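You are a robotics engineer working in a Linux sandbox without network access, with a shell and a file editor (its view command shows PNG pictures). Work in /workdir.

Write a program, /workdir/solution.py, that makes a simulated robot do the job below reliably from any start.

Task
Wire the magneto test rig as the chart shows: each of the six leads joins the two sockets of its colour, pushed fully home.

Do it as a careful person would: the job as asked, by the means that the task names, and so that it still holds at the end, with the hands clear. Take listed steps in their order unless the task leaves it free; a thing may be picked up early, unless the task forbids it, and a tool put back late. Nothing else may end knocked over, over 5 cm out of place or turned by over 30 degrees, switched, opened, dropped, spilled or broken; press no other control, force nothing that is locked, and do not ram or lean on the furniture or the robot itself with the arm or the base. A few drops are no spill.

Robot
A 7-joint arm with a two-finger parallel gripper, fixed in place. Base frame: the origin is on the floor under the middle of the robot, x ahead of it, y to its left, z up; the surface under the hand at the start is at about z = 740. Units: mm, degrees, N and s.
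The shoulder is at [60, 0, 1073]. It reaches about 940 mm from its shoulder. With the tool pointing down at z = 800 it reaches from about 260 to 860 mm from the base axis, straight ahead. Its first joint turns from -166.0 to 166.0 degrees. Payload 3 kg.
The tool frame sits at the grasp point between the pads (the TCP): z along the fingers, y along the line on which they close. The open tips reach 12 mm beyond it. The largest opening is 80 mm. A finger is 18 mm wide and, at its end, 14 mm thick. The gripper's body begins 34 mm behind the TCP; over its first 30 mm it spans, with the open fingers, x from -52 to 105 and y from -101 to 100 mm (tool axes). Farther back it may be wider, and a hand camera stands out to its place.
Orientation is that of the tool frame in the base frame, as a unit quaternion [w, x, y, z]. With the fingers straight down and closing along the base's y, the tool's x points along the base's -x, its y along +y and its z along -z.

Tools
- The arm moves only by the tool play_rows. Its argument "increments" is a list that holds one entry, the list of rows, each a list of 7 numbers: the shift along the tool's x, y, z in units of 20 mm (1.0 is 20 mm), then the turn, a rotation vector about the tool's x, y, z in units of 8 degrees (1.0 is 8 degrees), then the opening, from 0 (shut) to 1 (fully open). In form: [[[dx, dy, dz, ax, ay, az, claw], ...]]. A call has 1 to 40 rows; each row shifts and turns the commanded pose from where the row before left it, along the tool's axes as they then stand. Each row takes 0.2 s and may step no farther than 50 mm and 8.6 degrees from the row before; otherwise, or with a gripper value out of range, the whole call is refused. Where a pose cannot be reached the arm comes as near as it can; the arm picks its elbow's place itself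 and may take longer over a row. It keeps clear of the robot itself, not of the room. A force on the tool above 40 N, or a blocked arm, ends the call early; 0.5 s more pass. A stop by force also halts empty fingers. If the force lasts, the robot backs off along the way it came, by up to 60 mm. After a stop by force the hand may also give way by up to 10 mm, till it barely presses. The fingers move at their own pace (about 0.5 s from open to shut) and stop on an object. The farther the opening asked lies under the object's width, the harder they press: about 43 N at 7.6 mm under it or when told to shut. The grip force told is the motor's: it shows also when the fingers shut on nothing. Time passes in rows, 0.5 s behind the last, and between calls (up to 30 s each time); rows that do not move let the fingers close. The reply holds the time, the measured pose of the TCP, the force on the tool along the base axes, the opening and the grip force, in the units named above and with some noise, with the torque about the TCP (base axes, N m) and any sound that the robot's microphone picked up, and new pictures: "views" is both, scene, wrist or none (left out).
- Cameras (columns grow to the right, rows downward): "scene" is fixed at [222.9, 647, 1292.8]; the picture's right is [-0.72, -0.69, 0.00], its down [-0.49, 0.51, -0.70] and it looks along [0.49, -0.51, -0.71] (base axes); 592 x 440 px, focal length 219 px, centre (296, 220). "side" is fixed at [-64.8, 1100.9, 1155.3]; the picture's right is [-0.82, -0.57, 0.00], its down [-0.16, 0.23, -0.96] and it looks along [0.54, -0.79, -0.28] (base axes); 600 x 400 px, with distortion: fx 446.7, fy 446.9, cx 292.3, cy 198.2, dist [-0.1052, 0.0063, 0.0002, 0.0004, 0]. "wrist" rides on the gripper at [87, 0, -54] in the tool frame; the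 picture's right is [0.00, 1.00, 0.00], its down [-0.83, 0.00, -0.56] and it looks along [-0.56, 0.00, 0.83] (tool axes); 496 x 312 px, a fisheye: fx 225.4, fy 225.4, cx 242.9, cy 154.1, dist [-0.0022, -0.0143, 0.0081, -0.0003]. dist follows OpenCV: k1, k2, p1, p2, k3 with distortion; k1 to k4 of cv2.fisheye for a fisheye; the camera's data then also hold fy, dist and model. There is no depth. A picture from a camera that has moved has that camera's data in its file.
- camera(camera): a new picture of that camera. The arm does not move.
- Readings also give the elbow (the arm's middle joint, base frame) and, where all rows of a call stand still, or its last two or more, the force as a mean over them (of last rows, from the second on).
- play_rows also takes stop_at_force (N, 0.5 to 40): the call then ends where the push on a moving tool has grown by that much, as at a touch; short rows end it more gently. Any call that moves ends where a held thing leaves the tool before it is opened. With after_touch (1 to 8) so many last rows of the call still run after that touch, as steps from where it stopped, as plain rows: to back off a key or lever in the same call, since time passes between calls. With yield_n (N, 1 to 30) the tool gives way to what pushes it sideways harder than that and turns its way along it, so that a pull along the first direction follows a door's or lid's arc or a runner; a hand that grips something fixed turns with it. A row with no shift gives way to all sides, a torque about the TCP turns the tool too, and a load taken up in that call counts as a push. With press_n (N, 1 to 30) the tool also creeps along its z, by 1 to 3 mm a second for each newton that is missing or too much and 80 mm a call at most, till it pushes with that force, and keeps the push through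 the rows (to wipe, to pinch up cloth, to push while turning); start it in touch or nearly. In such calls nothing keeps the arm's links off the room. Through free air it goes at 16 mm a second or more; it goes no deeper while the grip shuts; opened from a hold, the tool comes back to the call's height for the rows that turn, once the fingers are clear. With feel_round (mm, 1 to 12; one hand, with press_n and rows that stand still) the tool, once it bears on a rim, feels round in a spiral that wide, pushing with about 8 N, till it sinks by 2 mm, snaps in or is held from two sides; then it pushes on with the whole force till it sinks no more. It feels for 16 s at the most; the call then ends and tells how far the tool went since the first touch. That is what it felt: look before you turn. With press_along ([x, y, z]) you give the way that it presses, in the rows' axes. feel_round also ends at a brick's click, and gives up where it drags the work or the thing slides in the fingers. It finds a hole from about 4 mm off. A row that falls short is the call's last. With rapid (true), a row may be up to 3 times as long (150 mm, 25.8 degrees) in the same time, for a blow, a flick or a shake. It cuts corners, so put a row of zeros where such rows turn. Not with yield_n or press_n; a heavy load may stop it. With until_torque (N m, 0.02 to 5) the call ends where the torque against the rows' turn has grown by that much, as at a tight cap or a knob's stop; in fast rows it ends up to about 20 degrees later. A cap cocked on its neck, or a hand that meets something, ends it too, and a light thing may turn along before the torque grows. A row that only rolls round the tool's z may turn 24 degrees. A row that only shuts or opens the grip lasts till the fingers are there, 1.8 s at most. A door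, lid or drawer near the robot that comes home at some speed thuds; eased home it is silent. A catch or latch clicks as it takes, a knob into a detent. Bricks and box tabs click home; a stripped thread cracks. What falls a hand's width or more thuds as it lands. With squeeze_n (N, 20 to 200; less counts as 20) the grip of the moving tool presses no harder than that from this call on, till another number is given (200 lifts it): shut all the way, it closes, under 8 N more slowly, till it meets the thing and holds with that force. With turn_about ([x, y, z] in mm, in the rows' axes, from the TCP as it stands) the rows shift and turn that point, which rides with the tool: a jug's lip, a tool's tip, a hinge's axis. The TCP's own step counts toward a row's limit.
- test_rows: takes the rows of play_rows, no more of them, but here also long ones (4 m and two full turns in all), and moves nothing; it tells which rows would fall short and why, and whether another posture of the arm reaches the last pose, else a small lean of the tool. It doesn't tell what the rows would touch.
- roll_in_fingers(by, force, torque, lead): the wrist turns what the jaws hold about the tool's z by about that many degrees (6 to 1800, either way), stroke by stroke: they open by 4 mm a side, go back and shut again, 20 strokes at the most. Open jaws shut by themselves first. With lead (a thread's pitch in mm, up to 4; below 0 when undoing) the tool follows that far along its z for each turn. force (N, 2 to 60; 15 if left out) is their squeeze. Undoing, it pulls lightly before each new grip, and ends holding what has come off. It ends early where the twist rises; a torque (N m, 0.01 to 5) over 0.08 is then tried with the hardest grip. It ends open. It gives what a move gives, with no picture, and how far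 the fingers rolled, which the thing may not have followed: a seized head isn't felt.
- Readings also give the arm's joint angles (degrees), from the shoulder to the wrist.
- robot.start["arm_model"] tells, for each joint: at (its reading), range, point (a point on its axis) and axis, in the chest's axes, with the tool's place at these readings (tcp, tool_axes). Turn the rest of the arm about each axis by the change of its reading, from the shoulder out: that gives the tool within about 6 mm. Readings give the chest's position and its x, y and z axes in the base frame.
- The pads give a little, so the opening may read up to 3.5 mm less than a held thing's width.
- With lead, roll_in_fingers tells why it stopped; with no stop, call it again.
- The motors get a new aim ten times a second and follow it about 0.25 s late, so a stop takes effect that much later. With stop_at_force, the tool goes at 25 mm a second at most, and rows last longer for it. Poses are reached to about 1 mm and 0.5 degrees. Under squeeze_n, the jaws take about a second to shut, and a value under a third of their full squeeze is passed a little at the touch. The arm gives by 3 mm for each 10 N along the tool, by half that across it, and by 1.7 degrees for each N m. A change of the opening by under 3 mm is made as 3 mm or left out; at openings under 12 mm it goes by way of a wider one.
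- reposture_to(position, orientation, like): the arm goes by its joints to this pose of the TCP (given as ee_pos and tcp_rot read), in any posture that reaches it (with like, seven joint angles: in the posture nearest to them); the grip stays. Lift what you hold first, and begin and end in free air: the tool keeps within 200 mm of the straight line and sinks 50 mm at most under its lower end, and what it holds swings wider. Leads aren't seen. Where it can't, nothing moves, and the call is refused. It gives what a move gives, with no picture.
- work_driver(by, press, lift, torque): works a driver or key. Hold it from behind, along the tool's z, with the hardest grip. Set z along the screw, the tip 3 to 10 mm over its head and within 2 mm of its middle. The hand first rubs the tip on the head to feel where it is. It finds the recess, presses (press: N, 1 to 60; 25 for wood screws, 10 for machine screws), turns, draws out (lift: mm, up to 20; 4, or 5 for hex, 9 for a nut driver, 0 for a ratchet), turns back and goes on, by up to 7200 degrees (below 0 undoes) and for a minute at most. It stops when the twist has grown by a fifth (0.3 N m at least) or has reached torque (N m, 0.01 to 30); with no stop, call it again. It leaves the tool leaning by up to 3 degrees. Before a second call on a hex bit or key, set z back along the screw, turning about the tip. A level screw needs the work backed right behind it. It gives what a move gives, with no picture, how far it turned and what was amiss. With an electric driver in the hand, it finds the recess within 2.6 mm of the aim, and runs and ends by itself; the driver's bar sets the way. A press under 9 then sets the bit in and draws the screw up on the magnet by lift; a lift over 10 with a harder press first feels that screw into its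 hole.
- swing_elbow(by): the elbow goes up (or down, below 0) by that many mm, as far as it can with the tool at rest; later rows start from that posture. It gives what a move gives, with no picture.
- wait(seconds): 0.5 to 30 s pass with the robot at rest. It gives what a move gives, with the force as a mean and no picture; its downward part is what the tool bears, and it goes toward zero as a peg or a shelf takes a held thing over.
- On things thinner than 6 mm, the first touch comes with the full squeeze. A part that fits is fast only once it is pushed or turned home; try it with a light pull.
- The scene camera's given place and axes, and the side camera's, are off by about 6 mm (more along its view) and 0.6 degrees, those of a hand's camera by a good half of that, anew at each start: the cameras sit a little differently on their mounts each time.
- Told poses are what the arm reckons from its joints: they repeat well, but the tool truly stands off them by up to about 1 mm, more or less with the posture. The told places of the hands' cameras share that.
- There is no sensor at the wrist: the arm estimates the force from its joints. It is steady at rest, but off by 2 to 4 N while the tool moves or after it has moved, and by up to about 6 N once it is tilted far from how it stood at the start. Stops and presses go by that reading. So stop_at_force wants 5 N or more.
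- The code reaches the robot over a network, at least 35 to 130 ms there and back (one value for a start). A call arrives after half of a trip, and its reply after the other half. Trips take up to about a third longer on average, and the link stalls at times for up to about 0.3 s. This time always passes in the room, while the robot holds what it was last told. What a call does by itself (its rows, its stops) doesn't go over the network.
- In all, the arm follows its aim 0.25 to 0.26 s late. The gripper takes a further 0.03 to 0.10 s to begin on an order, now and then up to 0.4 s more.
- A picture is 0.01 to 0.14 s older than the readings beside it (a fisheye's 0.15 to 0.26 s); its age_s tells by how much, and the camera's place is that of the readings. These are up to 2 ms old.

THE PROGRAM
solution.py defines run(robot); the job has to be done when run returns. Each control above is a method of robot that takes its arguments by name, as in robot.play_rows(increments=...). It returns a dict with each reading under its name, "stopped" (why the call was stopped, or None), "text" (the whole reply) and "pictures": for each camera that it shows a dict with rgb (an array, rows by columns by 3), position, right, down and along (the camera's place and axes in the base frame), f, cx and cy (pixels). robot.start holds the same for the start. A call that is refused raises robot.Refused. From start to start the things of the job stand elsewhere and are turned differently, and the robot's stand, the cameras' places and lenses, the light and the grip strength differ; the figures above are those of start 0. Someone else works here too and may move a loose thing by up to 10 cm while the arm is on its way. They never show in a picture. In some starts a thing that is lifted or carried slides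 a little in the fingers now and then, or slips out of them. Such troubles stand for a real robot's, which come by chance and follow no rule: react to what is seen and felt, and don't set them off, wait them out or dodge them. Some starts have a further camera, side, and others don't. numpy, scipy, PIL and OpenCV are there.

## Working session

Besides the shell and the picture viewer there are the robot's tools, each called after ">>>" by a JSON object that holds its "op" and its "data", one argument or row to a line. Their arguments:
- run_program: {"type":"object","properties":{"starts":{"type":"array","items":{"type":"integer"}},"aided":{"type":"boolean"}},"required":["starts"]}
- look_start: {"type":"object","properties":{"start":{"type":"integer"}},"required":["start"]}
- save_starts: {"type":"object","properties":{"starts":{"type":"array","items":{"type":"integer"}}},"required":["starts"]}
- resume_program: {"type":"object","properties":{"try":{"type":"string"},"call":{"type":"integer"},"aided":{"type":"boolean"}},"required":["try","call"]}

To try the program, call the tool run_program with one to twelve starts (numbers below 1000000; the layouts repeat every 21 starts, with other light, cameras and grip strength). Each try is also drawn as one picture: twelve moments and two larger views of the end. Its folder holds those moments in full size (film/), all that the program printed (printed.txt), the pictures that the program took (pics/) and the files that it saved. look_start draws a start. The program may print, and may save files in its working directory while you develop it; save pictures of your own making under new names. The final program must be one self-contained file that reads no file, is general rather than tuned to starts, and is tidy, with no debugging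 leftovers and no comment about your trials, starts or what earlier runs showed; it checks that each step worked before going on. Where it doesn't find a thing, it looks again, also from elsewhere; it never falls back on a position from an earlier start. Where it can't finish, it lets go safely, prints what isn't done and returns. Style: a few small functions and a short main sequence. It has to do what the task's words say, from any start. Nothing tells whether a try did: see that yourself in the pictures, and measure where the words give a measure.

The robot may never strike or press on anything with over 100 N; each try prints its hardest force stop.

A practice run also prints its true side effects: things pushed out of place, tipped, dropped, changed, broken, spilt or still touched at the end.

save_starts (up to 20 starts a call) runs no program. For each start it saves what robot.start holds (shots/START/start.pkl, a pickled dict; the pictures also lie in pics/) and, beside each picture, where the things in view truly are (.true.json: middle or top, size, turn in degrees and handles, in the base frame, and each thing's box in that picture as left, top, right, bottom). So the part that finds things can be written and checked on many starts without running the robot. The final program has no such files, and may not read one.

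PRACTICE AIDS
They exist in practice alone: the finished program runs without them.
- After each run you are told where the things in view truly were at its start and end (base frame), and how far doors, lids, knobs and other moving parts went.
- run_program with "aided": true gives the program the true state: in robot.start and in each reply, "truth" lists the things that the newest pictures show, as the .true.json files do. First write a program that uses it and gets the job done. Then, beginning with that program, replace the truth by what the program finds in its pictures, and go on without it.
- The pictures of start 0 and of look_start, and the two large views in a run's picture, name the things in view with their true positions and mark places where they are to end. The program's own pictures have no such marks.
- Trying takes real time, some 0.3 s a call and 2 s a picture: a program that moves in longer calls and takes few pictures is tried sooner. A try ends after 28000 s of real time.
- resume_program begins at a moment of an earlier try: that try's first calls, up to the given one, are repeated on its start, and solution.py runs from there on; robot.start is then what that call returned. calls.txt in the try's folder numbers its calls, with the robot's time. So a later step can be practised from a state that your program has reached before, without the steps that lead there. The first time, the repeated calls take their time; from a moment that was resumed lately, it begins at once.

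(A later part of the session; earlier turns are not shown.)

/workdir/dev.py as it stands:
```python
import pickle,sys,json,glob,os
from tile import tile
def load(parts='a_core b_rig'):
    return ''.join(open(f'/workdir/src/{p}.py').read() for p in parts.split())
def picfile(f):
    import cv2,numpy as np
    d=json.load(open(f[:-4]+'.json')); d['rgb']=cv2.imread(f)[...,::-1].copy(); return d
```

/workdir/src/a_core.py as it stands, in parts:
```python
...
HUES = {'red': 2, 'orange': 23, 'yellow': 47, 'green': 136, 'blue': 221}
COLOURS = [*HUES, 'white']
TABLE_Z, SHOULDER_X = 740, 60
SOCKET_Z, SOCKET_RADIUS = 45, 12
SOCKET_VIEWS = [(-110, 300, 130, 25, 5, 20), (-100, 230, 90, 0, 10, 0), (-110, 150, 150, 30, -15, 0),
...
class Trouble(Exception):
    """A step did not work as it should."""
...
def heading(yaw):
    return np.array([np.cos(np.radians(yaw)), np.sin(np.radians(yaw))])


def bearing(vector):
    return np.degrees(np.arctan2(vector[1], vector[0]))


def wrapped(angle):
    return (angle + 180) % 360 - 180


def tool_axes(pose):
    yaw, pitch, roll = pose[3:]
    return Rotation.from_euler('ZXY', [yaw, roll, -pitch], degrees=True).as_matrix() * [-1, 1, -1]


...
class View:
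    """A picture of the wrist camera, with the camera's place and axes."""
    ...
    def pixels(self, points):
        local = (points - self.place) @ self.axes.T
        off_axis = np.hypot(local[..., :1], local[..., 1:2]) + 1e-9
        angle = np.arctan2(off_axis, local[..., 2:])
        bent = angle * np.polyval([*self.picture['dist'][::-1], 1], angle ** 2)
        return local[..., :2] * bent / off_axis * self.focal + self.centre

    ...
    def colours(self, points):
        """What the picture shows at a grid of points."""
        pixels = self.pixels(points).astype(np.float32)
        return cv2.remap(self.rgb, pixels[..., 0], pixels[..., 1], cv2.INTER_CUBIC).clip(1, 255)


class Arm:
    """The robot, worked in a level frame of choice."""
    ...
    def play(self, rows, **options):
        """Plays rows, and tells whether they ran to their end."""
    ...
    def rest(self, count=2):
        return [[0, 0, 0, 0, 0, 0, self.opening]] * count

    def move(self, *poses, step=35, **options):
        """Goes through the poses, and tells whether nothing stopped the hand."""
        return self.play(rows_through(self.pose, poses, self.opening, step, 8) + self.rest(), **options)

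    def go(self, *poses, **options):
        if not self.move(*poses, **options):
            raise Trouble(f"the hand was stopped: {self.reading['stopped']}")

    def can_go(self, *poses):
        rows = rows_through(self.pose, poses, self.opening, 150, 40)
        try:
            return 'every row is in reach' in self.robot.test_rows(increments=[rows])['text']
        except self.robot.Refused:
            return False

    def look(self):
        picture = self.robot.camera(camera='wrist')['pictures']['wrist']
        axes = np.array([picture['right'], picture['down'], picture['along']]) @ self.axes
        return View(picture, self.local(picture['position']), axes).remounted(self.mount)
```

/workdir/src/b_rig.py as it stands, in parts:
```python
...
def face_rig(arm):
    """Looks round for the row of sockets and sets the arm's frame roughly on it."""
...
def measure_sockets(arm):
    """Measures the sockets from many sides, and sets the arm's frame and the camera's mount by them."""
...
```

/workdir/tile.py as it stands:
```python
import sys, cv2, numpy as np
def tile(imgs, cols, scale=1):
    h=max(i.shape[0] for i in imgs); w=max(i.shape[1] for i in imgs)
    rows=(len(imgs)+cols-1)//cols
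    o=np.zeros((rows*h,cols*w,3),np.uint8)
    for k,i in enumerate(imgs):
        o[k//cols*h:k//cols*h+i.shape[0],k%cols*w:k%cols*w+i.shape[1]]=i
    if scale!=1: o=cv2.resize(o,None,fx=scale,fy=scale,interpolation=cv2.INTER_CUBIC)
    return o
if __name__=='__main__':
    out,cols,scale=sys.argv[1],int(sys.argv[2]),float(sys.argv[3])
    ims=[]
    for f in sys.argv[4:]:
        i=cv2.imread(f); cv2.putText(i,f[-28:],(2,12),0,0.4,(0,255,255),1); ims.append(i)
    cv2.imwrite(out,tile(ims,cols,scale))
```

View /workdir/v/a.png

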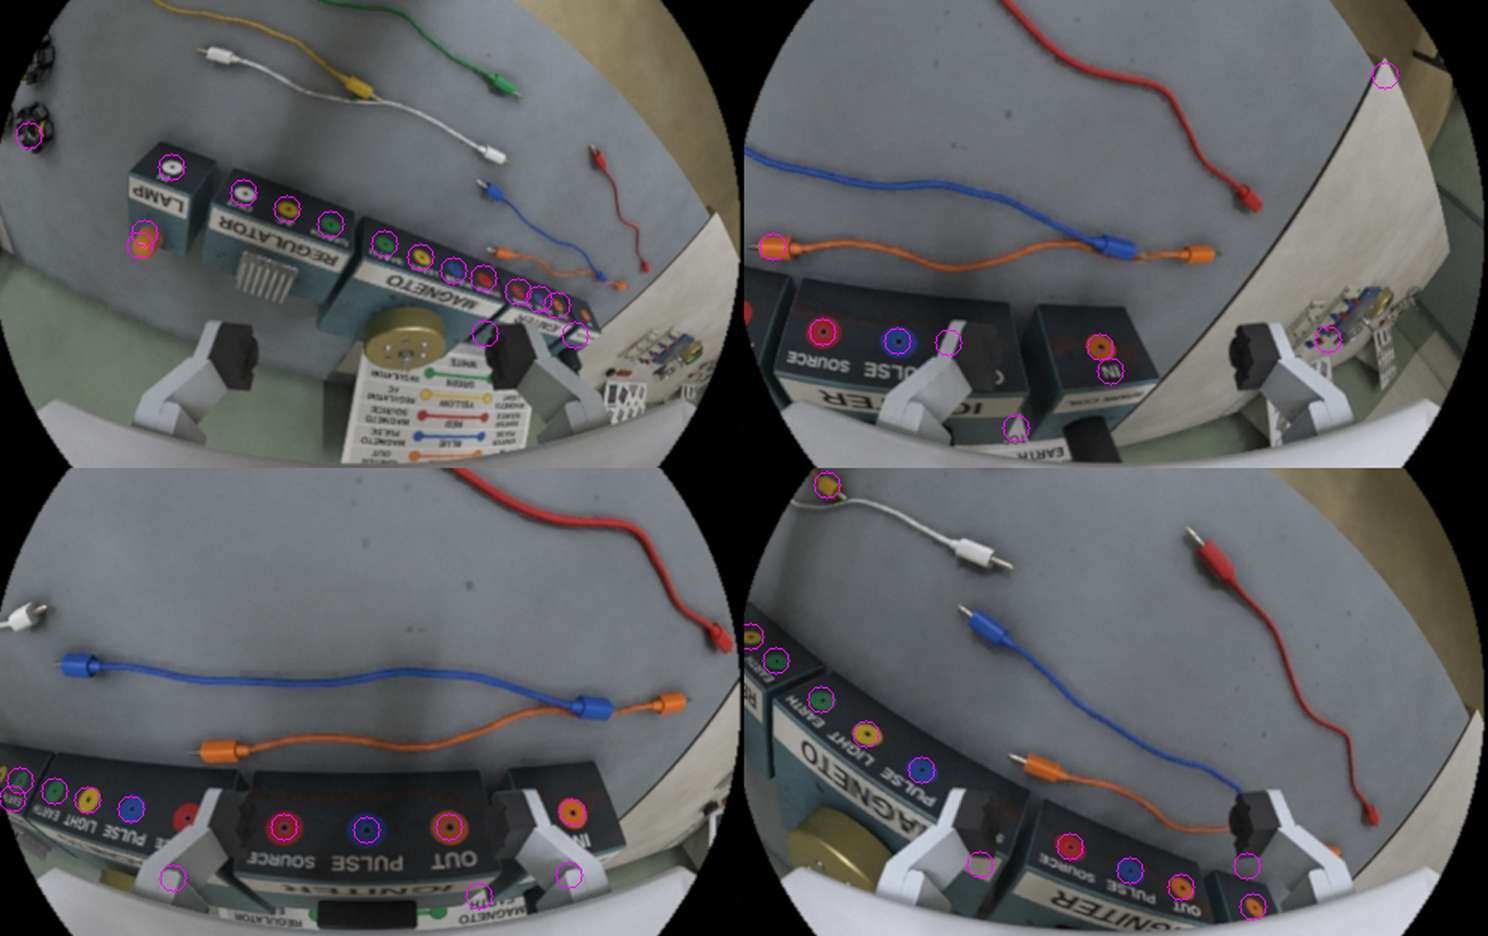

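```bash
cd /workdir && cat > src/c_see.py <<'EOF'
# ---------------------------------------------------------------- seeing the leads

BENCH = (-312, -2, -545, 522)
CHROMA = {'red': 1.0, 'orange': 1.15, 'yellow': 1.05, 'green': .5, 'blue': .85}


def hand_hides(view, points):
    """Which of the points lie outside the picture or behind the open hand."""
    u, v = np.moveaxis(view.pixels(points) - view.centre, -1, 0)
    fingers = (v > 52) & (np.abs(u) > 70) & (np.abs(u) < 108 + .8 * (v - 52))
    return fingers | (v > 105) | (v < -150) | (np.hypot(u, v) > 235)


class Chart:
    """A part of the bench seen from above, a millimetre to a cell, and how much of each colour is there."""

    def __init__(self, views, limits):
        self.corner = np.array(limits[::2])
        x, y = np.mgrid[limits[0]:limits[1], limits[2]:limits[3]]
        points = np.stack([x, y, np.full(x.shape, 5.)], -1)
        self.rgb, best = np.zeros(points.shape, np.float32), np.full(x.shape, np.inf)
        for view in views:
            cost = np.linalg.norm(points - view.place, axis=-1) ** 2 / view.place[2] + 1e4 * hand_hides(view, points)
            self.rgb[cost < best] = view.colours(points)[cost < best]
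            best = np.minimum(best, cost)
        self.seen = best < 1e4
        coarse = ndimage.median_filter(self.rgb[::4, ::4], size=(15, 15, 1))
        ratio = self.rgb / cv2.resize(coarse, x.shape[::-1])
        self.ratio = ratio
        hue = cv2.cvtColor(ratio, cv2.COLOR_RGB2HSV)[..., 0]
        chroma = np.ptp(ratio, axis=-1)
        nearest = np.argmin([np.abs(wrapped(hue - value)) for value in HUES.values()], 0)
        self.hue, self.chroma = hue, chroma
EOF
cat > t_mos.py <<'EOF'
from dev import *
exec(load('a_core b_rig c_see'))
import time
ims=[]
for s in (0,1,16):
    L=pickle.load(open(f'runs/010_start{s}/log.pkl','rb'))
    V=[View(*v[:3]) for v in L['V']]
    t=time.time();c=Chart(V,BENCH);print(time.time()-t)
    ims.append((c.ratio*110).clip(0,255).astype(np.uint8)[::-1,::-1,::-1])
    for t in {(t['name'],tuple(t['centre'])) for v in L['V'] for t in v[4] if 'plug' in t['name']}:
        p=(np.array(t[1])-L['origin'])@L['axes']; i,j=(p[:2]-c.corner).round().astype(int)
        print(s,t[0],p.round(),c.ratio[i-2:i+3,j-2:j+3].mean((0,1)).round(2),np.median(c.hue[i-2:i+3,j-2:j+3]).round(),c.chroma[i-2:i+3,j-2:j+3].mean().round(2))
cv2.imwrite('v/a.png',tile(ims,1,1.5))
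EOF
python3 t_mos.py | sort -k2,2 -k1,1n
```

```text
0.5089144706726074
0.5152380466461182
0.5195457935333252
0 blue plug [-165.  305.    5.] [0.53 0.78 1.36] 221.0 0.83
0 blue plug [-72. -12.   5.] [0.6  0.87 1.48] 222.0 0.88
1 blue plug [-105.   19.    6.] [0.53 0.81 1.46] 222.0 0.93
1 blue plug [-66. 347.   6.] [0.56 0.87 1.52] 221.0 0.96
16 blue plug [-153.  321.    5.] [0.51 0.76 1.32] 221.0 0.82
16 blue plug [-72.   1.   5.] [0.49 0.77 1.36] 220.0 0.87
0 green plug [-153. -276.    5.] [0.65 1.3  0.84] 138.0 0.65
0 green plug [-196.   49.    5.] [0.45 1.06 0.62] 138.0 0.62
1 green plug [-223.  -44.    6.] [0.45 1.   0.6 ] 136.0 0.55
1 green plug [-228. -374.    6.] [0.51 1.08 0.66] 136.0 0.57
16 green plug [-148.  -28.    5.] [0.56 1.16 0.72] 136.0 0.59
16 green plug [-169. -353.    5.] [0.54 1.17 0.72] 137.0 0.63
0 orange plug [-35. 422.   5.] [1.81 1.02 0.49] 24.0 1.33
0 orange plug [-51.  92.   5.] [2.02 1.12 0.52] 24.0 1.5
1 orange plug [-27. 102.   6.] [1.99 1.18 0.62] 25.0 1.37
1 orange plug [-71. 428.   6.] [1.91 1.04 0.48] 23.0 1.43
16 orange plug [-101.  420.    5.] [1.46 0.95 0.45] 29.0 1.01
16 orange plug [-44.  97.   5.] [1.78 1.03 0.45] 27.0 1.33
0 red plug [-210.  263.    5.] [1.4  0.46 0.43] 2.0 0.98
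0 red plug [-279.  -59.    5.] [1.32 0.46 0.43] 2.0 0.89
1 red plug [-131.  446.    6.] [1.5  0.45 0.41] 2.0 1.08
1 red plug [-222.  129.    6.] [1.36 0.44 0.4 ] 2.0 0.96
16 red plug [-151.   99.    5.] [1.46 0.52 0.5 ] 2.0 0.97
16 red plug [-217.  422.    5.] [1.38 0.54 0.51] 2.0 0.87
1 white plug [-128. -334.    6.] [1.89 1.82 1.77] 24.0 0.12
1 white plug [-147.   -5.    6.] [1.85 1.78 1.72] 28.0 0.13
0 yellow plug [-189. -456.    5.] [1.68 1.34 0.36] 45.0 1.33
0 yellow plug [-229. -128.    5.] [1.68 1.36 0.43] 44.0 1.25
1 yellow plug [-147. -177.    6.] [1.65 1.33 0.4 ] 45.0 1.24
1 yellow plug [-186. -504.    6.] [1.73 1.42 0.41] 46.0 1.31
16 yellow plug [-178. -468.    5.] [1.65 1.34 0.32] 46.0 1.33
16 yellow plug [-269. -150.    5.] [1.59 1.32 0.34] 47.0 1.25
```

View /workdir/v/a.png

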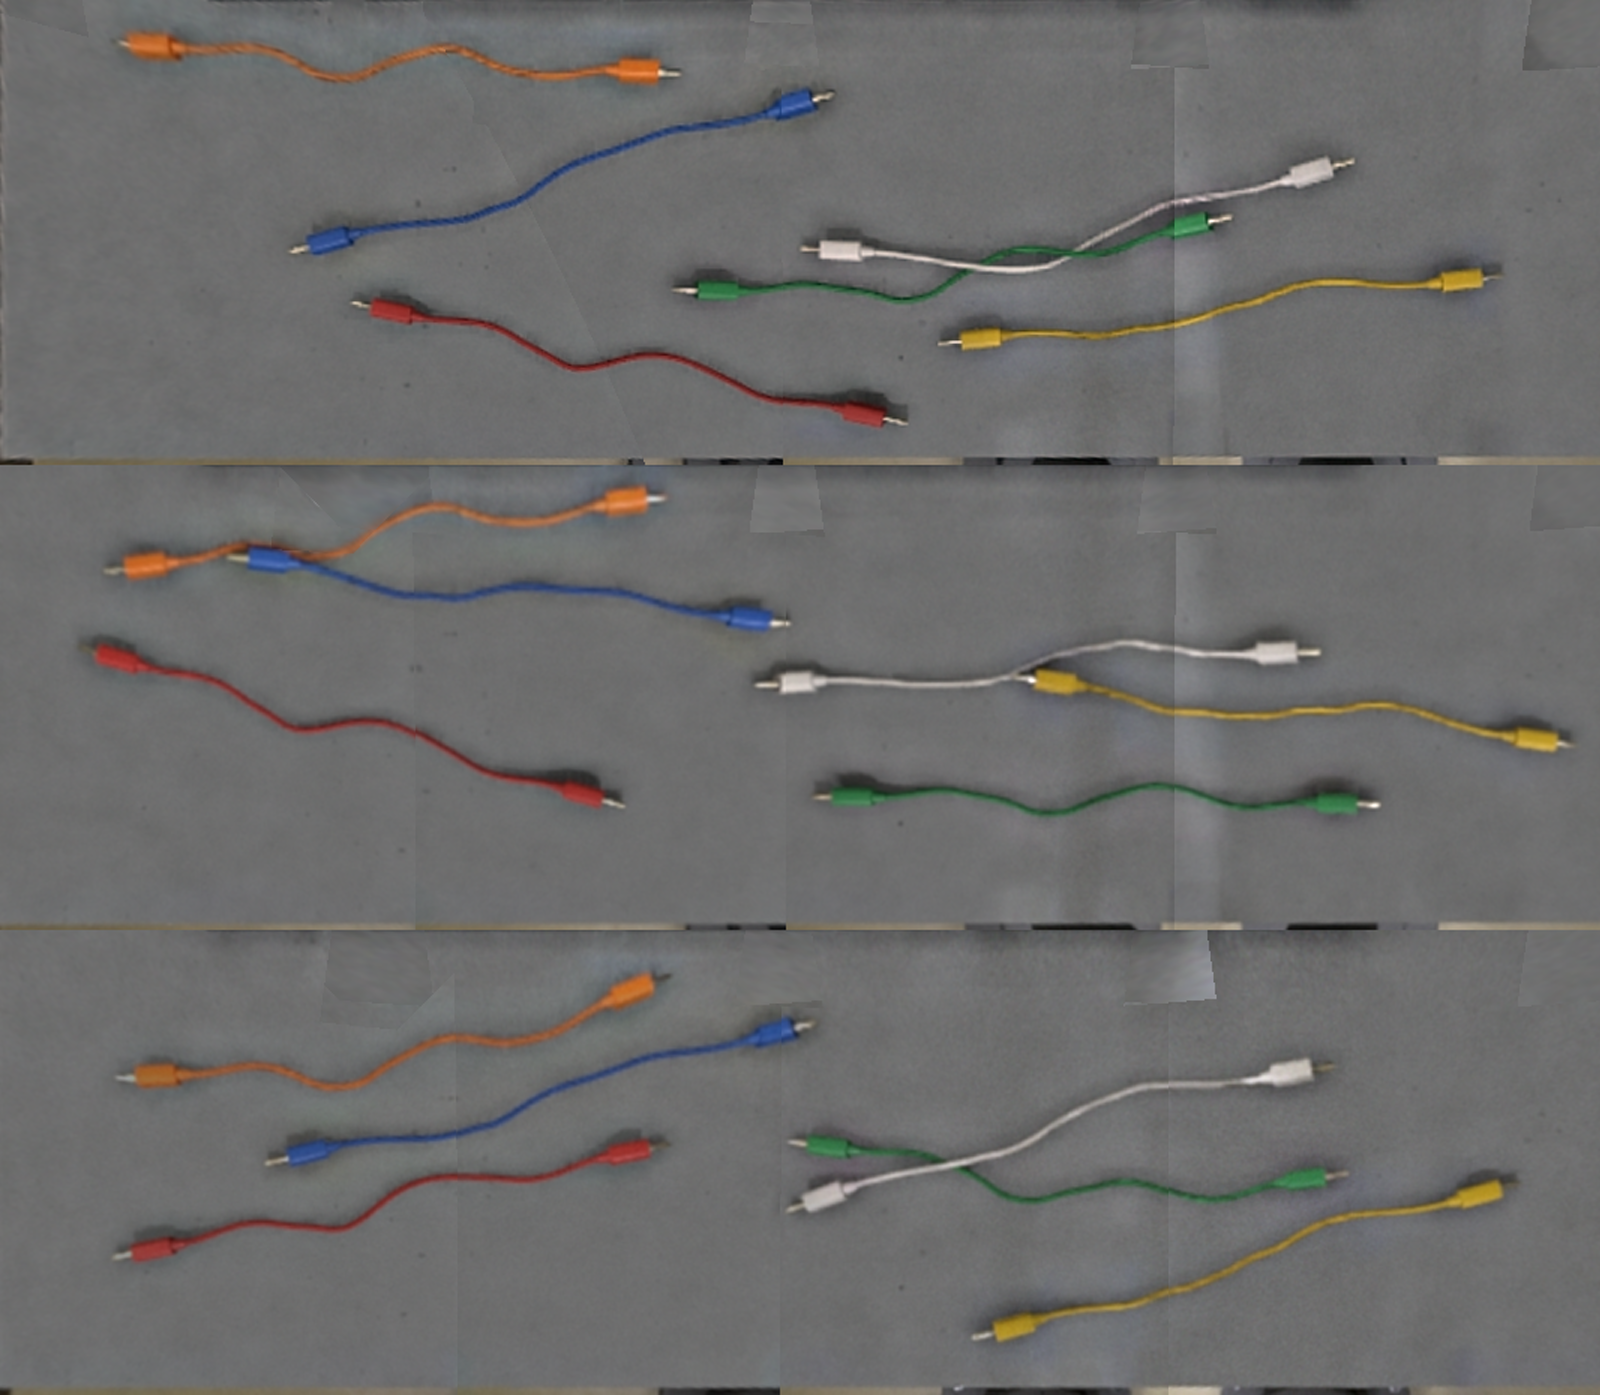

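```bash
cd /workdir && cat > src/c_see.py <<'EOF'
# ---------------------------------------------------------------- seeing the leads

BENCH = (-303, -2, -545, 515)
CHROMA = {'red': .85, 'orange': 1.15, 'yellow': 1.1, 'green': .5, 'blue': .75}


@dataclass(eq=False)
class Plug:
    colour: str
    place: np.ndarray
    yaw: float
    score: float


def hand_hides(view, points):
    """Which of the points lie outside the picture or behind the open hand."""
    u, v = np.moveaxis(view.pixels(points) - view.centre, -1, 0)
    fingers = (v > 52) & (np.abs(u) > 70) & (np.abs(u) < 108 + .8 * (v - 52))
    return fingers | (v > 105) | (v < -150) | (np.hypot(u, v) > 235)


def body_kernel(yaw):
    """Gives 1 on the body of a plug that lies along yaw, and less on anything thinner or wider."""
    cells = np.moveaxis(np.mgrid[-22:23, -22:23], 0, -1)
    along, across = np.abs(cells @ heading(yaw)), np.abs(cells @ heading(yaw + 90))
    body = (13.5 - along).clip(0, 1) * (6.5 - across).clip(0, 1)
    rim = ((18.5 - along).clip(0, 1) * (11.5 - across).clip(0, 1) * (across > 4)
           * (1 - (14.5 - along).clip(0, 1) * (8 - across).clip(0, 1)))
    return body / body.sum() - .5 * rim / rim.sum()


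BODY_KERNELS = {yaw: body_kernel(yaw) for yaw in range(0, 180, 4)}


class Survey:
    """A part of the bench seen from above, a millimetre to a cell, with how much of each colour lies there."""

    def __init__(self, views, limits=BENCH):
        self.corner = np.array(limits[::2])
        x, y = np.mgrid[limits[0]:limits[1], limits[2]:limits[3]]
        points = np.stack([x, y, np.full(x.shape, PLUG_Z)], -1)
        rgb, best = np.zeros(points.shape, np.float32), np.full(x.shape, np.inf)
        for view in views:
            cost = np.linalg.norm(points - view.place, axis=-1) ** 2 / view.place[2] + 1e4 * hand_hides(view, points)
            rgb[cost < best] = view.colours(points)[cost < best]
            best = np.minimum(best, cost)
        rgb[best > 1e4] = np.median(rgb[best < 1e4], 0)
        ratio = rgb / cv2.resize(ndimage.median_filter(rgb[::4, ::4], size=(15, 15, 1)), x.shape[::-1])
        self.ratio = ratio
        hue, chroma = cv2.cvtColor(ratio, cv2.COLOR_RGB2HSV)[..., 0], np.ptp(ratio, axis=-1)
        off = np.abs([wrapped(hue - value) for value in HUES.values()])
        self.amount = {name: ((chroma - .1) / (CHROMA[name] - .1)).clip(0, 1) * (off[i] <= off.min(0).clip(0, 30))
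                       for i, name in enumerate(HUES)}
        self.amount['white'] = ((ratio.min(-1) - 1.08) / .45).clip(0, 1) * (chroma < .35)

    def at(self, colour, places):
        return ndimage.map_coordinates(self.amount[colour], np.moveaxis(places - self.corner, -1, 0), order=1)

    def tail(self, colour, place, yaw):
        """How well a cord is seen to leave a plug at place towards yaw."""
        return sum(weight * max(self.at(colour, place + 13 * heading(yaw) + reach * heading(yaw + fan * reach).T))
                   for fan in [np.linspace(-1.5, 1.5, 15)] for reach, weight in ((4, 2), (12, 1), (20, 1), (28, 1)))

    def plugs(self, colour):
        """The plugs of a colour, the clearest first."""
        amount = np.pad(self.amount[colour], 40)
        thick = cv2.GaussianBlur(amount, (0, 0), 4)
        found = []
        for row, column in np.argwhere((thick == cv2.dilate(thick, np.ones((15, 15)))) & (thick > .45)):
            patch = amount[row - 34:row + 35, column - 34:column + 35]
            scores = np.array([cv2.matchTemplate(patch, np.float32(kernel), cv2.TM_CCORR)
                               for kernel in BODY_KERNELS.values()])
            turn, *cell = np.unravel_index(scores.argmax(), scores.shape)
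            place, yaw = self.corner + (row - 52., column - 52.) + cell, list(BODY_KERNELS)[turn]
            yaw = min(yaw, yaw - 180, key=lambda way: self.tail(colour, place, way))
            found.append(Plug(colour, place, yaw, scores.max()))
        found.sort(key=lambda plug: -plug.score)
        return [plug for i, plug in enumerate(found) if plug.score > .55
                and all(np.linalg.norm(plug.place - better.place) > 14 for better in found[:i])]

    def cord(self, colour, start, end):
        """The course of a cord between two places, and the length of it that other colours cover."""
        own = self.amount[colour][::2, ::2]
        others = np.max([amount for name, amount in self.amount.items() if name != colour], 0)[::2, ::2]
        cost = 1 / (.02 + own + .15 * others).ravel()
        cells = np.arange(own.size).reshape(own.shape)
        pairs = [(cells[1:], cells[:-1], 1), (cells[:, 1:], cells[:, :-1], 1),
                 (cells[1:, 1:], cells[:-1, :-1], 1.41), (cells[1:, :-1], cells[:-1, 1:], 1.41)]
        a, b, length = (np.concatenate([np.broadcast_to(pair[i], pair[0].shape).ravel() for pair in pairs])
                        for i in range(3))
        graph = sparse.csr_matrix((length * (cost[a] + cost[b]), (a, b)), shape=(own.size, own.size))
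        first, last = (np.ravel_multi_index(((place - self.corner) / 2).astype(int), own.shape, mode='clip')
                       for place in (start, end))
        before = dijkstra(graph, directed=False, indices=last, return_predecessors=True)[1]
        path = [first]
        while path[-1] != last:
            path.append(before[path[-1]])
        covered = 2 * (others - own).clip(0).flat[path].sum()
        return self.corner + 2. * np.transpose(np.unravel_index(path, own.shape)), covered


EOF
sed -i 's/^SOCKET_Z, SOCKET_RADIUS = 45, 12/SOCKET_Z, SOCKET_RADIUS, PLUG_Z = 45, 12, 5.5/' src/a_core.py
cat >> dev.py <<'EOF'
def draw(c,plugs=(),cords=(),scale=1.5,text=''):
    import cv2,numpy as np
    im=cv2.resize((c.ratio*110).clip(0,255).astype(np.uint8)[::-1,::-1,::-1],None,fx=scale,fy=scale)
    H,W=c.ratio.shape[:2]
    px=lambda p:(int((W-.5-(p[1]-c.corner[1]))*scale),int((H-.5-(p[0]-c.corner[0]))*scale))
    for k in cords:
        for p in k[::3]: cv2.circle(im,px(p),0,(0,0,0))
    for p in plugs:
        h=np.array([np.cos(np.radians(p.yaw)),np.sin(np.radians(p.yaw))])
        cv2.line(im,px(p.place),px(p.place+30*h),(255,0,255)); cv2.circle(im,px(p.place),2,(0,0,0),-1)
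        cv2.putText(im,f'{p.score:.2f}',px(p.place+(10,10)),0,.4,(255,255,0))
    cv2.putText(im,text,(4,14),0,.5,(0,255,255))
    return im
EOF
cat > t_mos.py <<'EOF'
from dev import *
exec(load('a_core b_rig c_see'))
import time
ims=[]
for s in (0,1,16):
    L=pickle.load(open(f'runs/010_start{s}/log.pkl','rb'))
    V=[View(*v[:3]) for v in L['V']]
    t=time.time();c=Survey(V);P=[];K=[]
    for n in COLOURS:
        p=c.plugs(n);P+=p
        k,cov=c.cord(n,p[0].place,p[1].place);K.append(k);print(s,n,len(p),round(cov,1),end=' | ')
    print(time.time()-t)
    ims.append(draw(c,P,K))
    E=[]
    for t in {(t['name'],tuple(t['centre'])) for v in L['V'] for t in v[4] if 'plug' in t['name']}:
        p=((np.array(t[1])-L['origin'])@L['axes'])[:2]; q=min(P,key=lambda q:np.linalg.norm(q.place-p))
        E.append([(p-q.place)@heading(q.yaw),(p-q.place)@heading(q.yaw+90)])
    print(np.round(E,1).T)
cv2.imwrite('v/a.png',tile(ims,1))
EOF
python3 t_mos.py
```

```text
0 red 2 0.0 | 0 orange 2 0.0 | 0 yellow 2 0.0 | 0 green 2 7.9 | 0 blue 2 0.0 | 0 white 2 3.2 | 0.9339683055877686
[[ 4.4  5.   4.2  4.7  6.1  3.7  5.2  4.9  3.9  3.1]
 [ 0.6 -0.1  1.3 -0.7  0.5 -1.2  0.5  1.1 -0.   0.4]]
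1 red 2 0.0 | 1 orange 2 0.0 | 1 yellow 2 0.0 | 1 green 2 0.0 | 1 blue 2 0.0 | 1 white 2 12.3 | 0.8832957744598389
[[ 1.6  5.5  4.7  4.5  7.4  3.6  4.4  4.6  2.5  3.4  6.3  3.7]
 [ 0.5  0.   0.4  0.1 -1.1  0.9 -0.8  0.   0.1 -0.8  1.1 -0.3]]
16 red 2 0.0 | 16 orange 2 0.0 | 16 yellow 2 0.0 | 16 green 2 7.2 | 16 blue 2 0.0 | 16 white 2 0.0 | 0.8712296485900879
[[ 4.4  2.9  4.9  3.7  5.3  4.9  2.6  5.2  4.2  4.4]
 [-0.4  1.2  0.   0.6 -0.9  0.5  0.8 -1.4 -1.3 -0.5]]
```

View /workdir/v/a.png

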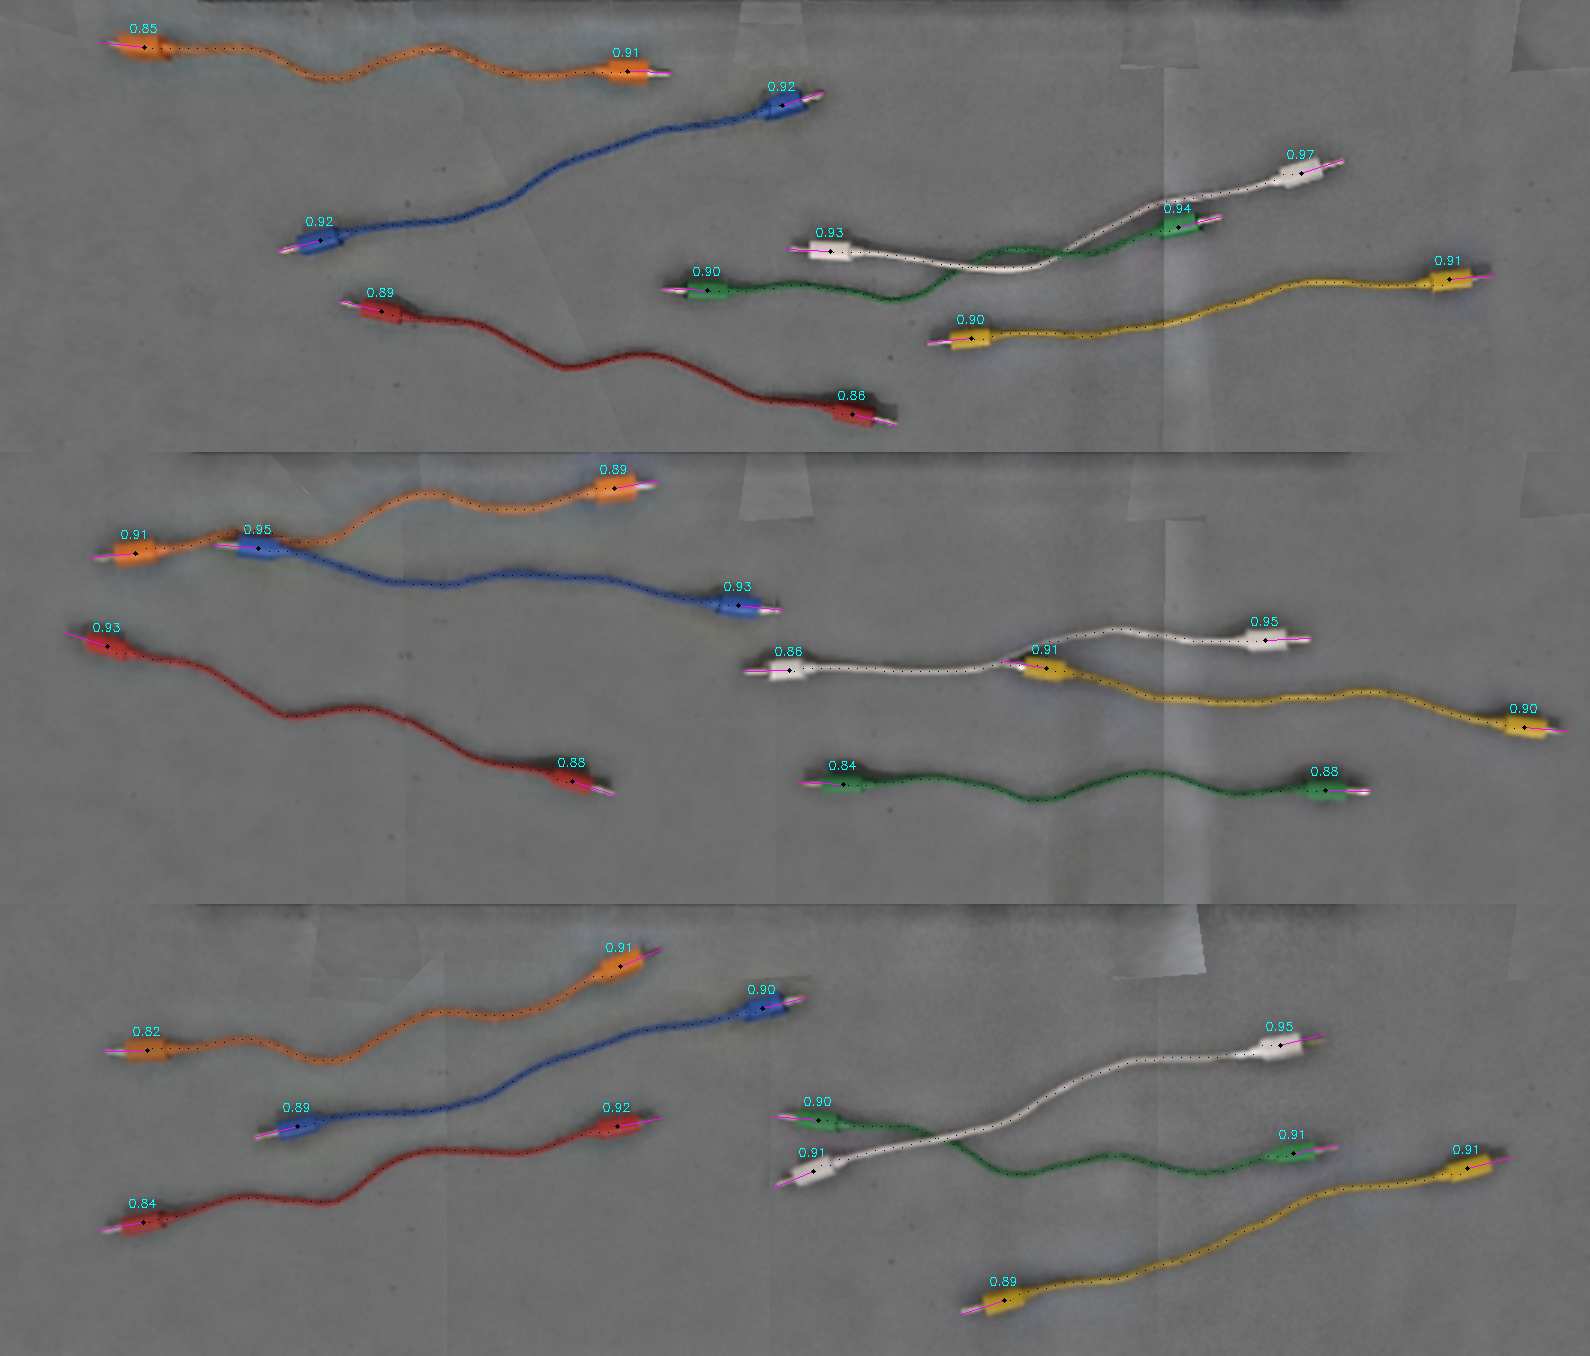

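```bash
cd /workdir && cat > src/d_act.py <<'EOF'
# ---------------------------------------------------------------- handling the leads

PIN, TIP = 16, 29
SAFE_Z = 130


def hand_outline():
    """Points on the hand, its camera and the wrist, in tool axes, with the fingers a little open."""
    parts = [((-9, 9), (-29, 29), (12, -9)), ((-10, 10), (-41, 41), (-22,)),
             ((-20, 20), np.linspace(-101, 101, 19), (-34,)), ((-32, 32), np.linspace(-101, 101, 9), (-65, -110)),
             ((-52,), (-17, 0, 17), (-47, -82)), ((78, 99, 111), (-15, 15), (-52, -85)),
             ((-50, 0, 50), (-50, 0, 50), (-130, -170))]
    return np.array([point for part in parts for point in itertools.product(*part)], float)


HAND = hand_outline()


def hand_clear(pose, plugged=()):
    """Whether the hand keeps off the rig, the plugs in the given sockets and what lies beside the bench."""
    x, y, z = (pose[:3] + HAND @ tool_axes(pose).T).T
    hit = (np.abs(y) < 395) & ((x > -4) & (z < 83) | (x > 36) & (z < 156)) | (y < BENCH[2] - 15) & (z < 60)
    for socket in plugged:
        hit |= (x > -48) & (np.abs(y - socket[1]) < 14) & (z < 57)
    return not hit.any()


def raised(pose, z):
    return np.array([*pose[:2], z, *pose[3:]])


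def grip_pose(plug, yaw, pitch, clearance):
    """The pose that takes a plug by its body, with the fingertips that far over the table."""
    sine, cosine = heading(pitch)[::-1]
    place = plug.place - (2 + 10 * sine / cosine) * heading(yaw)
    return np.array([*place, clearance + 12 * cosine + 9 * sine, yaw, pitch, 0])


def set_opening(arm, opening):
    arm.opening = opening
    arm.play(arm.rest(3))


def settle(arm, pose):
    """Goes to a pose and trims what is left of the error."""
    for _ in range(4):
        arm.go(pose)
        if np.linalg.norm((arm.pose - pose)[:3]) < .6:
            return


def look_closely(arm, plug):
    x, y = plug.place.astype(int)
    limits = (max(x - 60, BENCH[0]), min(x + 60, BENCH[1]), y - 60, y + 60)
    survey = Survey([arm.look()], limits)
    near = [other for other in survey.plugs(plug.colour) if np.linalg.norm(other.place - plug.place) < 20]
    if not near:
        raise Trouble(f'the {plug.colour} plug is not where it was')
    return near[0], survey


def pick(arm, plug, yaw, pitch, clearance):
    """Takes a plug. Returns the place of its tip in tool axes."""
    pose = grip_pose(plug, yaw, pitch, clearance)
    arm.go(raised(arm.pose, max(arm.pose[2], SAFE_Z)), raised(pose, SAFE_Z), raised(pose, 95))
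    plug, survey = look_closely(arm, plug)
    pose = grip_pose(plug, yaw + wrapped(plug.yaw - yaw), pitch, clearance)
    arm.opening = .33
    arm.go(raised(pose, 95), raised(pose, pose[2] + 14))
    arm.go(pose, step=4, stop_at_force=9)
    settle(arm, pose)
    set_opening(arm, 0)
    if not 9 < arm.gap < 13:
        raise Trouble(f'the {plug.colour} plug was not gripped well')
    pose = arm.pose
    along = (plug.place - pose[:2]) @ heading(pose[3]) + TIP
    return np.array([*along * heading(pose[3]), PLUG_Z - pose[2]]) @ tool_axes(pose)


def tip_pose(tip, place, pitch, roll):
    """The pose that holds a plug's tip at a place, facing the rig."""
    pose = np.array([*place, 0, pitch, roll])
    pose[:3] -= tool_axes(pose) @ tip
    return pose


EOF
cat > src/z_exp.py <<'EOF'
import pickle
def survey_views(arm):
    V=[]
    for y in (-390,-130,130,390):
        for x,k,roll in ((-137,1,0),(-137,1,15),(-137,.85,20),(-160,.7,25),(-160,.55,25)):
            pose=[x,y*k,210,0,-20,roll*np.sign(y)]
            if arm.can_go(pose):
                arm.go(pose); V.append(arm.look()); break
    return V
def st(arm,tag):
    r=arm.reading; print(tag,arm.pose.round(1),'F',r['contact_force'],'gap',arm.gap,r.get('heard'),r['stopped'],'t',r['clock'])
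def run(robot):
    arm=Arm(robot)
    face_rig(arm)
    S=measure_sockets(arm)
    pickle.dump(dict(S=S,origin=arm.origin,axes=arm.axes,mount=arm.mount),open('cal.pkl','wb'))
    print(repr(arm.origin),bearing(arm.axes[:,0]),repr(arm.mount),S['yellow'])
    sv=Survey(survey_views(arm))
    A,B=sorted(sv.plugs('yellow'),key=lambda p:-p.place[1]); print(A,B)
    tip=pick(arm,A,A.yaw+360*(A.yaw<-90),10,4.8); st(arm,'picked'); print(tip); arm.look()
    p=arm.pose; s=S['yellow'][0]
    arm.go(raised(p,60)); arm.look()
    arm.go([*(A.place+B.place)/2,360,*p[3:]]); robot.camera(camera='side')
    u=heading(-57); end=np.array([-55,s[1]]); T=end-310*u
    arm.go([*T+70*u,360,-57,10,0]); robot.camera(camera='side')
    arm.go([*T+80*u,300,-57,10,0],[*T+180*u,235,-57,10,0],[*T+260*u,140,-45,10,0],[*end,75,-20,10,0],step=25); robot.camera(camera='side')
    for off in ((0,0),(3.5,0),(0,3),(0,-3),(5,4),(-3,-7)):
        settle(arm,tip_pose(tip,s+(-5,*off),10,0)); st(arm,f'pre {off}')
        arm.play(arm.rest(3),press_n=24,feel_round=8,press_along=tool_axes(arm.pose)[0].tolist())
        print('  tip',(arm.pose[:3]+tool_axes(arm.pose)@tip-s).round(1),arm.reading['text'][:330].replace('\n',' ')); st(arm,'   post'); arm.look()
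        arm.move(arm.pose-(24,0,0,0,0,0),step=3); st(arm,'   out')
    settle(arm,tip_pose(tip,s+(-5,0,0),10,0))
    arm.move(tip_pose(tip,s+(26,0,0),10,0),step=1.5,stop_at_force=25); st(arm,'plain'); print('  tip',(arm.pose[:3]+tool_axes(arm.pose)@tip-s).round(1))
    set_opening(arm,.3); arm.go(raised(arm.pose,SAFE_Z)); arm.opening=1
    V=survey_views(arm); pickle.dump([(v.picture,v.place,v.axes) for v in V],open('log.pkl','wb'))
    print(Survey(V).plugs('yellow'))
EOF
cat > mk.sh <<'EOF'
cd /workdir; cat src/a_core.py src/b_rig.py src/c_see.py src/d_act.py "$@" > solution.py; python3 -m py_compile solution.py
EOF
sh mk.sh src/z_exp.py
```

```text
(no output)
```

>>> {"op": "run_program", "data": {
  "starts": [0]
}}

```text
start 0: the program ran to its end; ended at 195 s after 128 calls; force stops 0; side effects: none; picture: runs/011_start0/film.png
truly, at the start (base frame, mm): orange lead middle [533.0, 577.0, 742.0]; orange plug middle [541.0, 742.0, 746.0], turned 20.0 degrees; orange plug middle [524.0, 412.0, 746.0], turned 32.0 degrees; blue lead middle [457.0, 466.0, 742.0]; blue plug middle [411.0, 625.0, 746.0], turned 179.0 degrees; blue plug middle [503.0, 308.0, 746.0], turned -179.0 degrees; red lead middle [331.0, 422.0, 742.0]; red plug middle [366.0, 583.0, 746.0], turned 6.0 degrees; red plug middle [296.0, 261.0, 746.0], turned 13.0 degrees; yellow lead middle [366.0, 28.0, 742.0]; yellow plug middle [346.0, 192.0, 746.0], turned 172.0 degrees; yellow plug middle [386.0, -136.0, 746.0], turned 173.0 degrees; green lead middle [391.0, 205.0, 744.0]; green plug middle [379.0, 369.0, 746.0], turned -166.0 degrees; green plug middle [422.0, 44.0, 746.0], turned -76.0 degrees; white lead middle [416.0, 122.0, 744.0]
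truly, at the end (base frame, mm): orange lead middle [533.0, 577.0, 742.0]; orange plug middle [541.0, 742.0, 746.0], turned 20.0 degrees; orange plug middle [524.0, 412.0, 746.0], turned 32.0 degrees; blue lead middle [457.0, 466.0, 742.0]; blue plug middle [411.0, 625.0, 746.0], turned 179.0 degrees; blue plug middle [503.0, 308.0, 746.0], turned -179.0 degrees; red lead middle [330.0, 422.0, 742.0]; red plug middle [366.0, 583.0, 746.0], turned 28.0 degrees; red plug middle [296.0, 261.0, 746.0], turned 34.0 degrees; yellow lead middle [431.0, 195.0, 757.0]; yellow plug middle [566.0, 120.0, 785.0], turned -8.0 degrees; yellow plug middle [342.0, 327.0, 746.0], turned 161.0 degrees; green lead middle [391.0, 205.0, 744.0]; green plug middle [379.0, 369.0, 746.0], turned -153.0 degrees; green plug middle [422.0, 44.0, 746.0], turned -77.0 degrees; white lead middle [416.0, 122.0, 744.0]
, 1.3, -1.4] gap 11.0 None None t 135.0
  tip [21.1 -0.1 -2. ] clock: 139.8 ee_pos: [564.2, 120.1, 797.1] tcp_rot: [0.072, 0.0, 0.997, -0.007] contact_force: [-2.1, -0.1, 0.3] mean force: [-7.88, -0.42, 1.27] ft_torque: [-0.04, 0.13, 0.29] finger_gap: 11.0 gripper_force: 43.0 joint angles: [8.2, 24.0, 3.2, 137.1, -18.5, 11.7, 29.0] elbow: [261.0, 34.1, 1328.2] joints allow a turn about the 
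   post [ -11.1 -199.9   56.5   -0.     8.3   -0.8] F [-2.1, -0.1, 0.3] gap 11.0 snap stopped in row 3: it sank and bears again, or is held from two sides; the commanded pose is now the measured one t 139.8
   out [ -34.7 -200.2   56.8   -0.     8.1   -0.8] F [1.2, -0.3, 0.1] gap 11.0 pop None t 142.6
pre (5, 4) [-3.750e+01 -1.948e+02  6.150e+01 -1.000e-01  9.900e+00  1.000e-01] F [0.8, -0.7, 0.6] gap 11.0 None None t 143.7
  tip [21.1 -0.6 -1.9] clock: 158.9 ee_pos: [564.2, 119.8, 797.2] tcp_rot: [0.072, 0.001, 0.997, -0.01] contact_force: [-3.4, -0.3, 0.8] mean force: [-8.44, -0.68, 0.7] ft_torque: [0.1, 0.13, -0.05] finger_gap: 11.0 gripper_force: 43.2 joint angles: [9.2, 24.0, 2.4, 137.1, -18.2, 11.6, 29.0] elbow: [261.0, 36.1, 1327.9] joints allow a turn about the t
   post [-1.110e+01 -2.002e+02  5.660e+01 -2.000e-01  8.300e+00 -1.100e+00] F [-3.4, -0.3, 0.8] gap 11.0 snap stopped in row 3: it sank and bears again, or is held from two sides; the commanded pose is now the measured one t 158.9
   out [ -34.2 -199.9   56.4   -0.2    8.3   -1.1] F [0.7, -1.0, 0.6] gap 11.0 pop None t 161.7
pre (-3, -7) [-3.760e+01 -2.029e+02  5.050e+01 -1.000e-01  1.000e+01 -1.000e-01] F [1.6, 0.4, -0.8] gap 11.0 None None t 162.8
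  tip [21.1 -0.3 -1.9] clock: 172.4 ee_pos: [564.3, 119.5, 797.4] tcp_rot: [0.069, -0.002, 0.998, 0.004] contact_force: [-3.4, -0.3, 0.6] mean force: [-8.18, -0.09, -0.14] ft_torque: [-0.16, -0.07, 0.07] finger_gap: 11.0 gripper_force: 43.3 joint angles: [6.0, 24.1, 5.2, 137.2, -16.1, 11.3, 26.1] elbow: [262.1, 29.0, 1328.0] joints allow a turn about 
   post [ -11.  -200.5   56.8    0.3    7.9    0.4] F [-3.4, -0.3, 0.6] gap 11.0 snap stopped in row 3: it sank and bears again, or is held from two sides; the commanded pose is now the measured one t 172.4
   out [ -34.9 -200.6   56.     0.3    7.9    0.4] F [1.8, -1.0, 0.5] gap 11.0 pop None t 175.0
plain [ -11.1 -200.2   56.1   -0.     9.1   -0.3] F [-15.4, -0.5, -2.8] gap 11.0 None None t 181.8
  tip [21.2 -0.3 -2. ]
[Plug(colour='yellow', place=array([-231.,    3.]), yaw=112, score=np.float32(0.8664629))]
```

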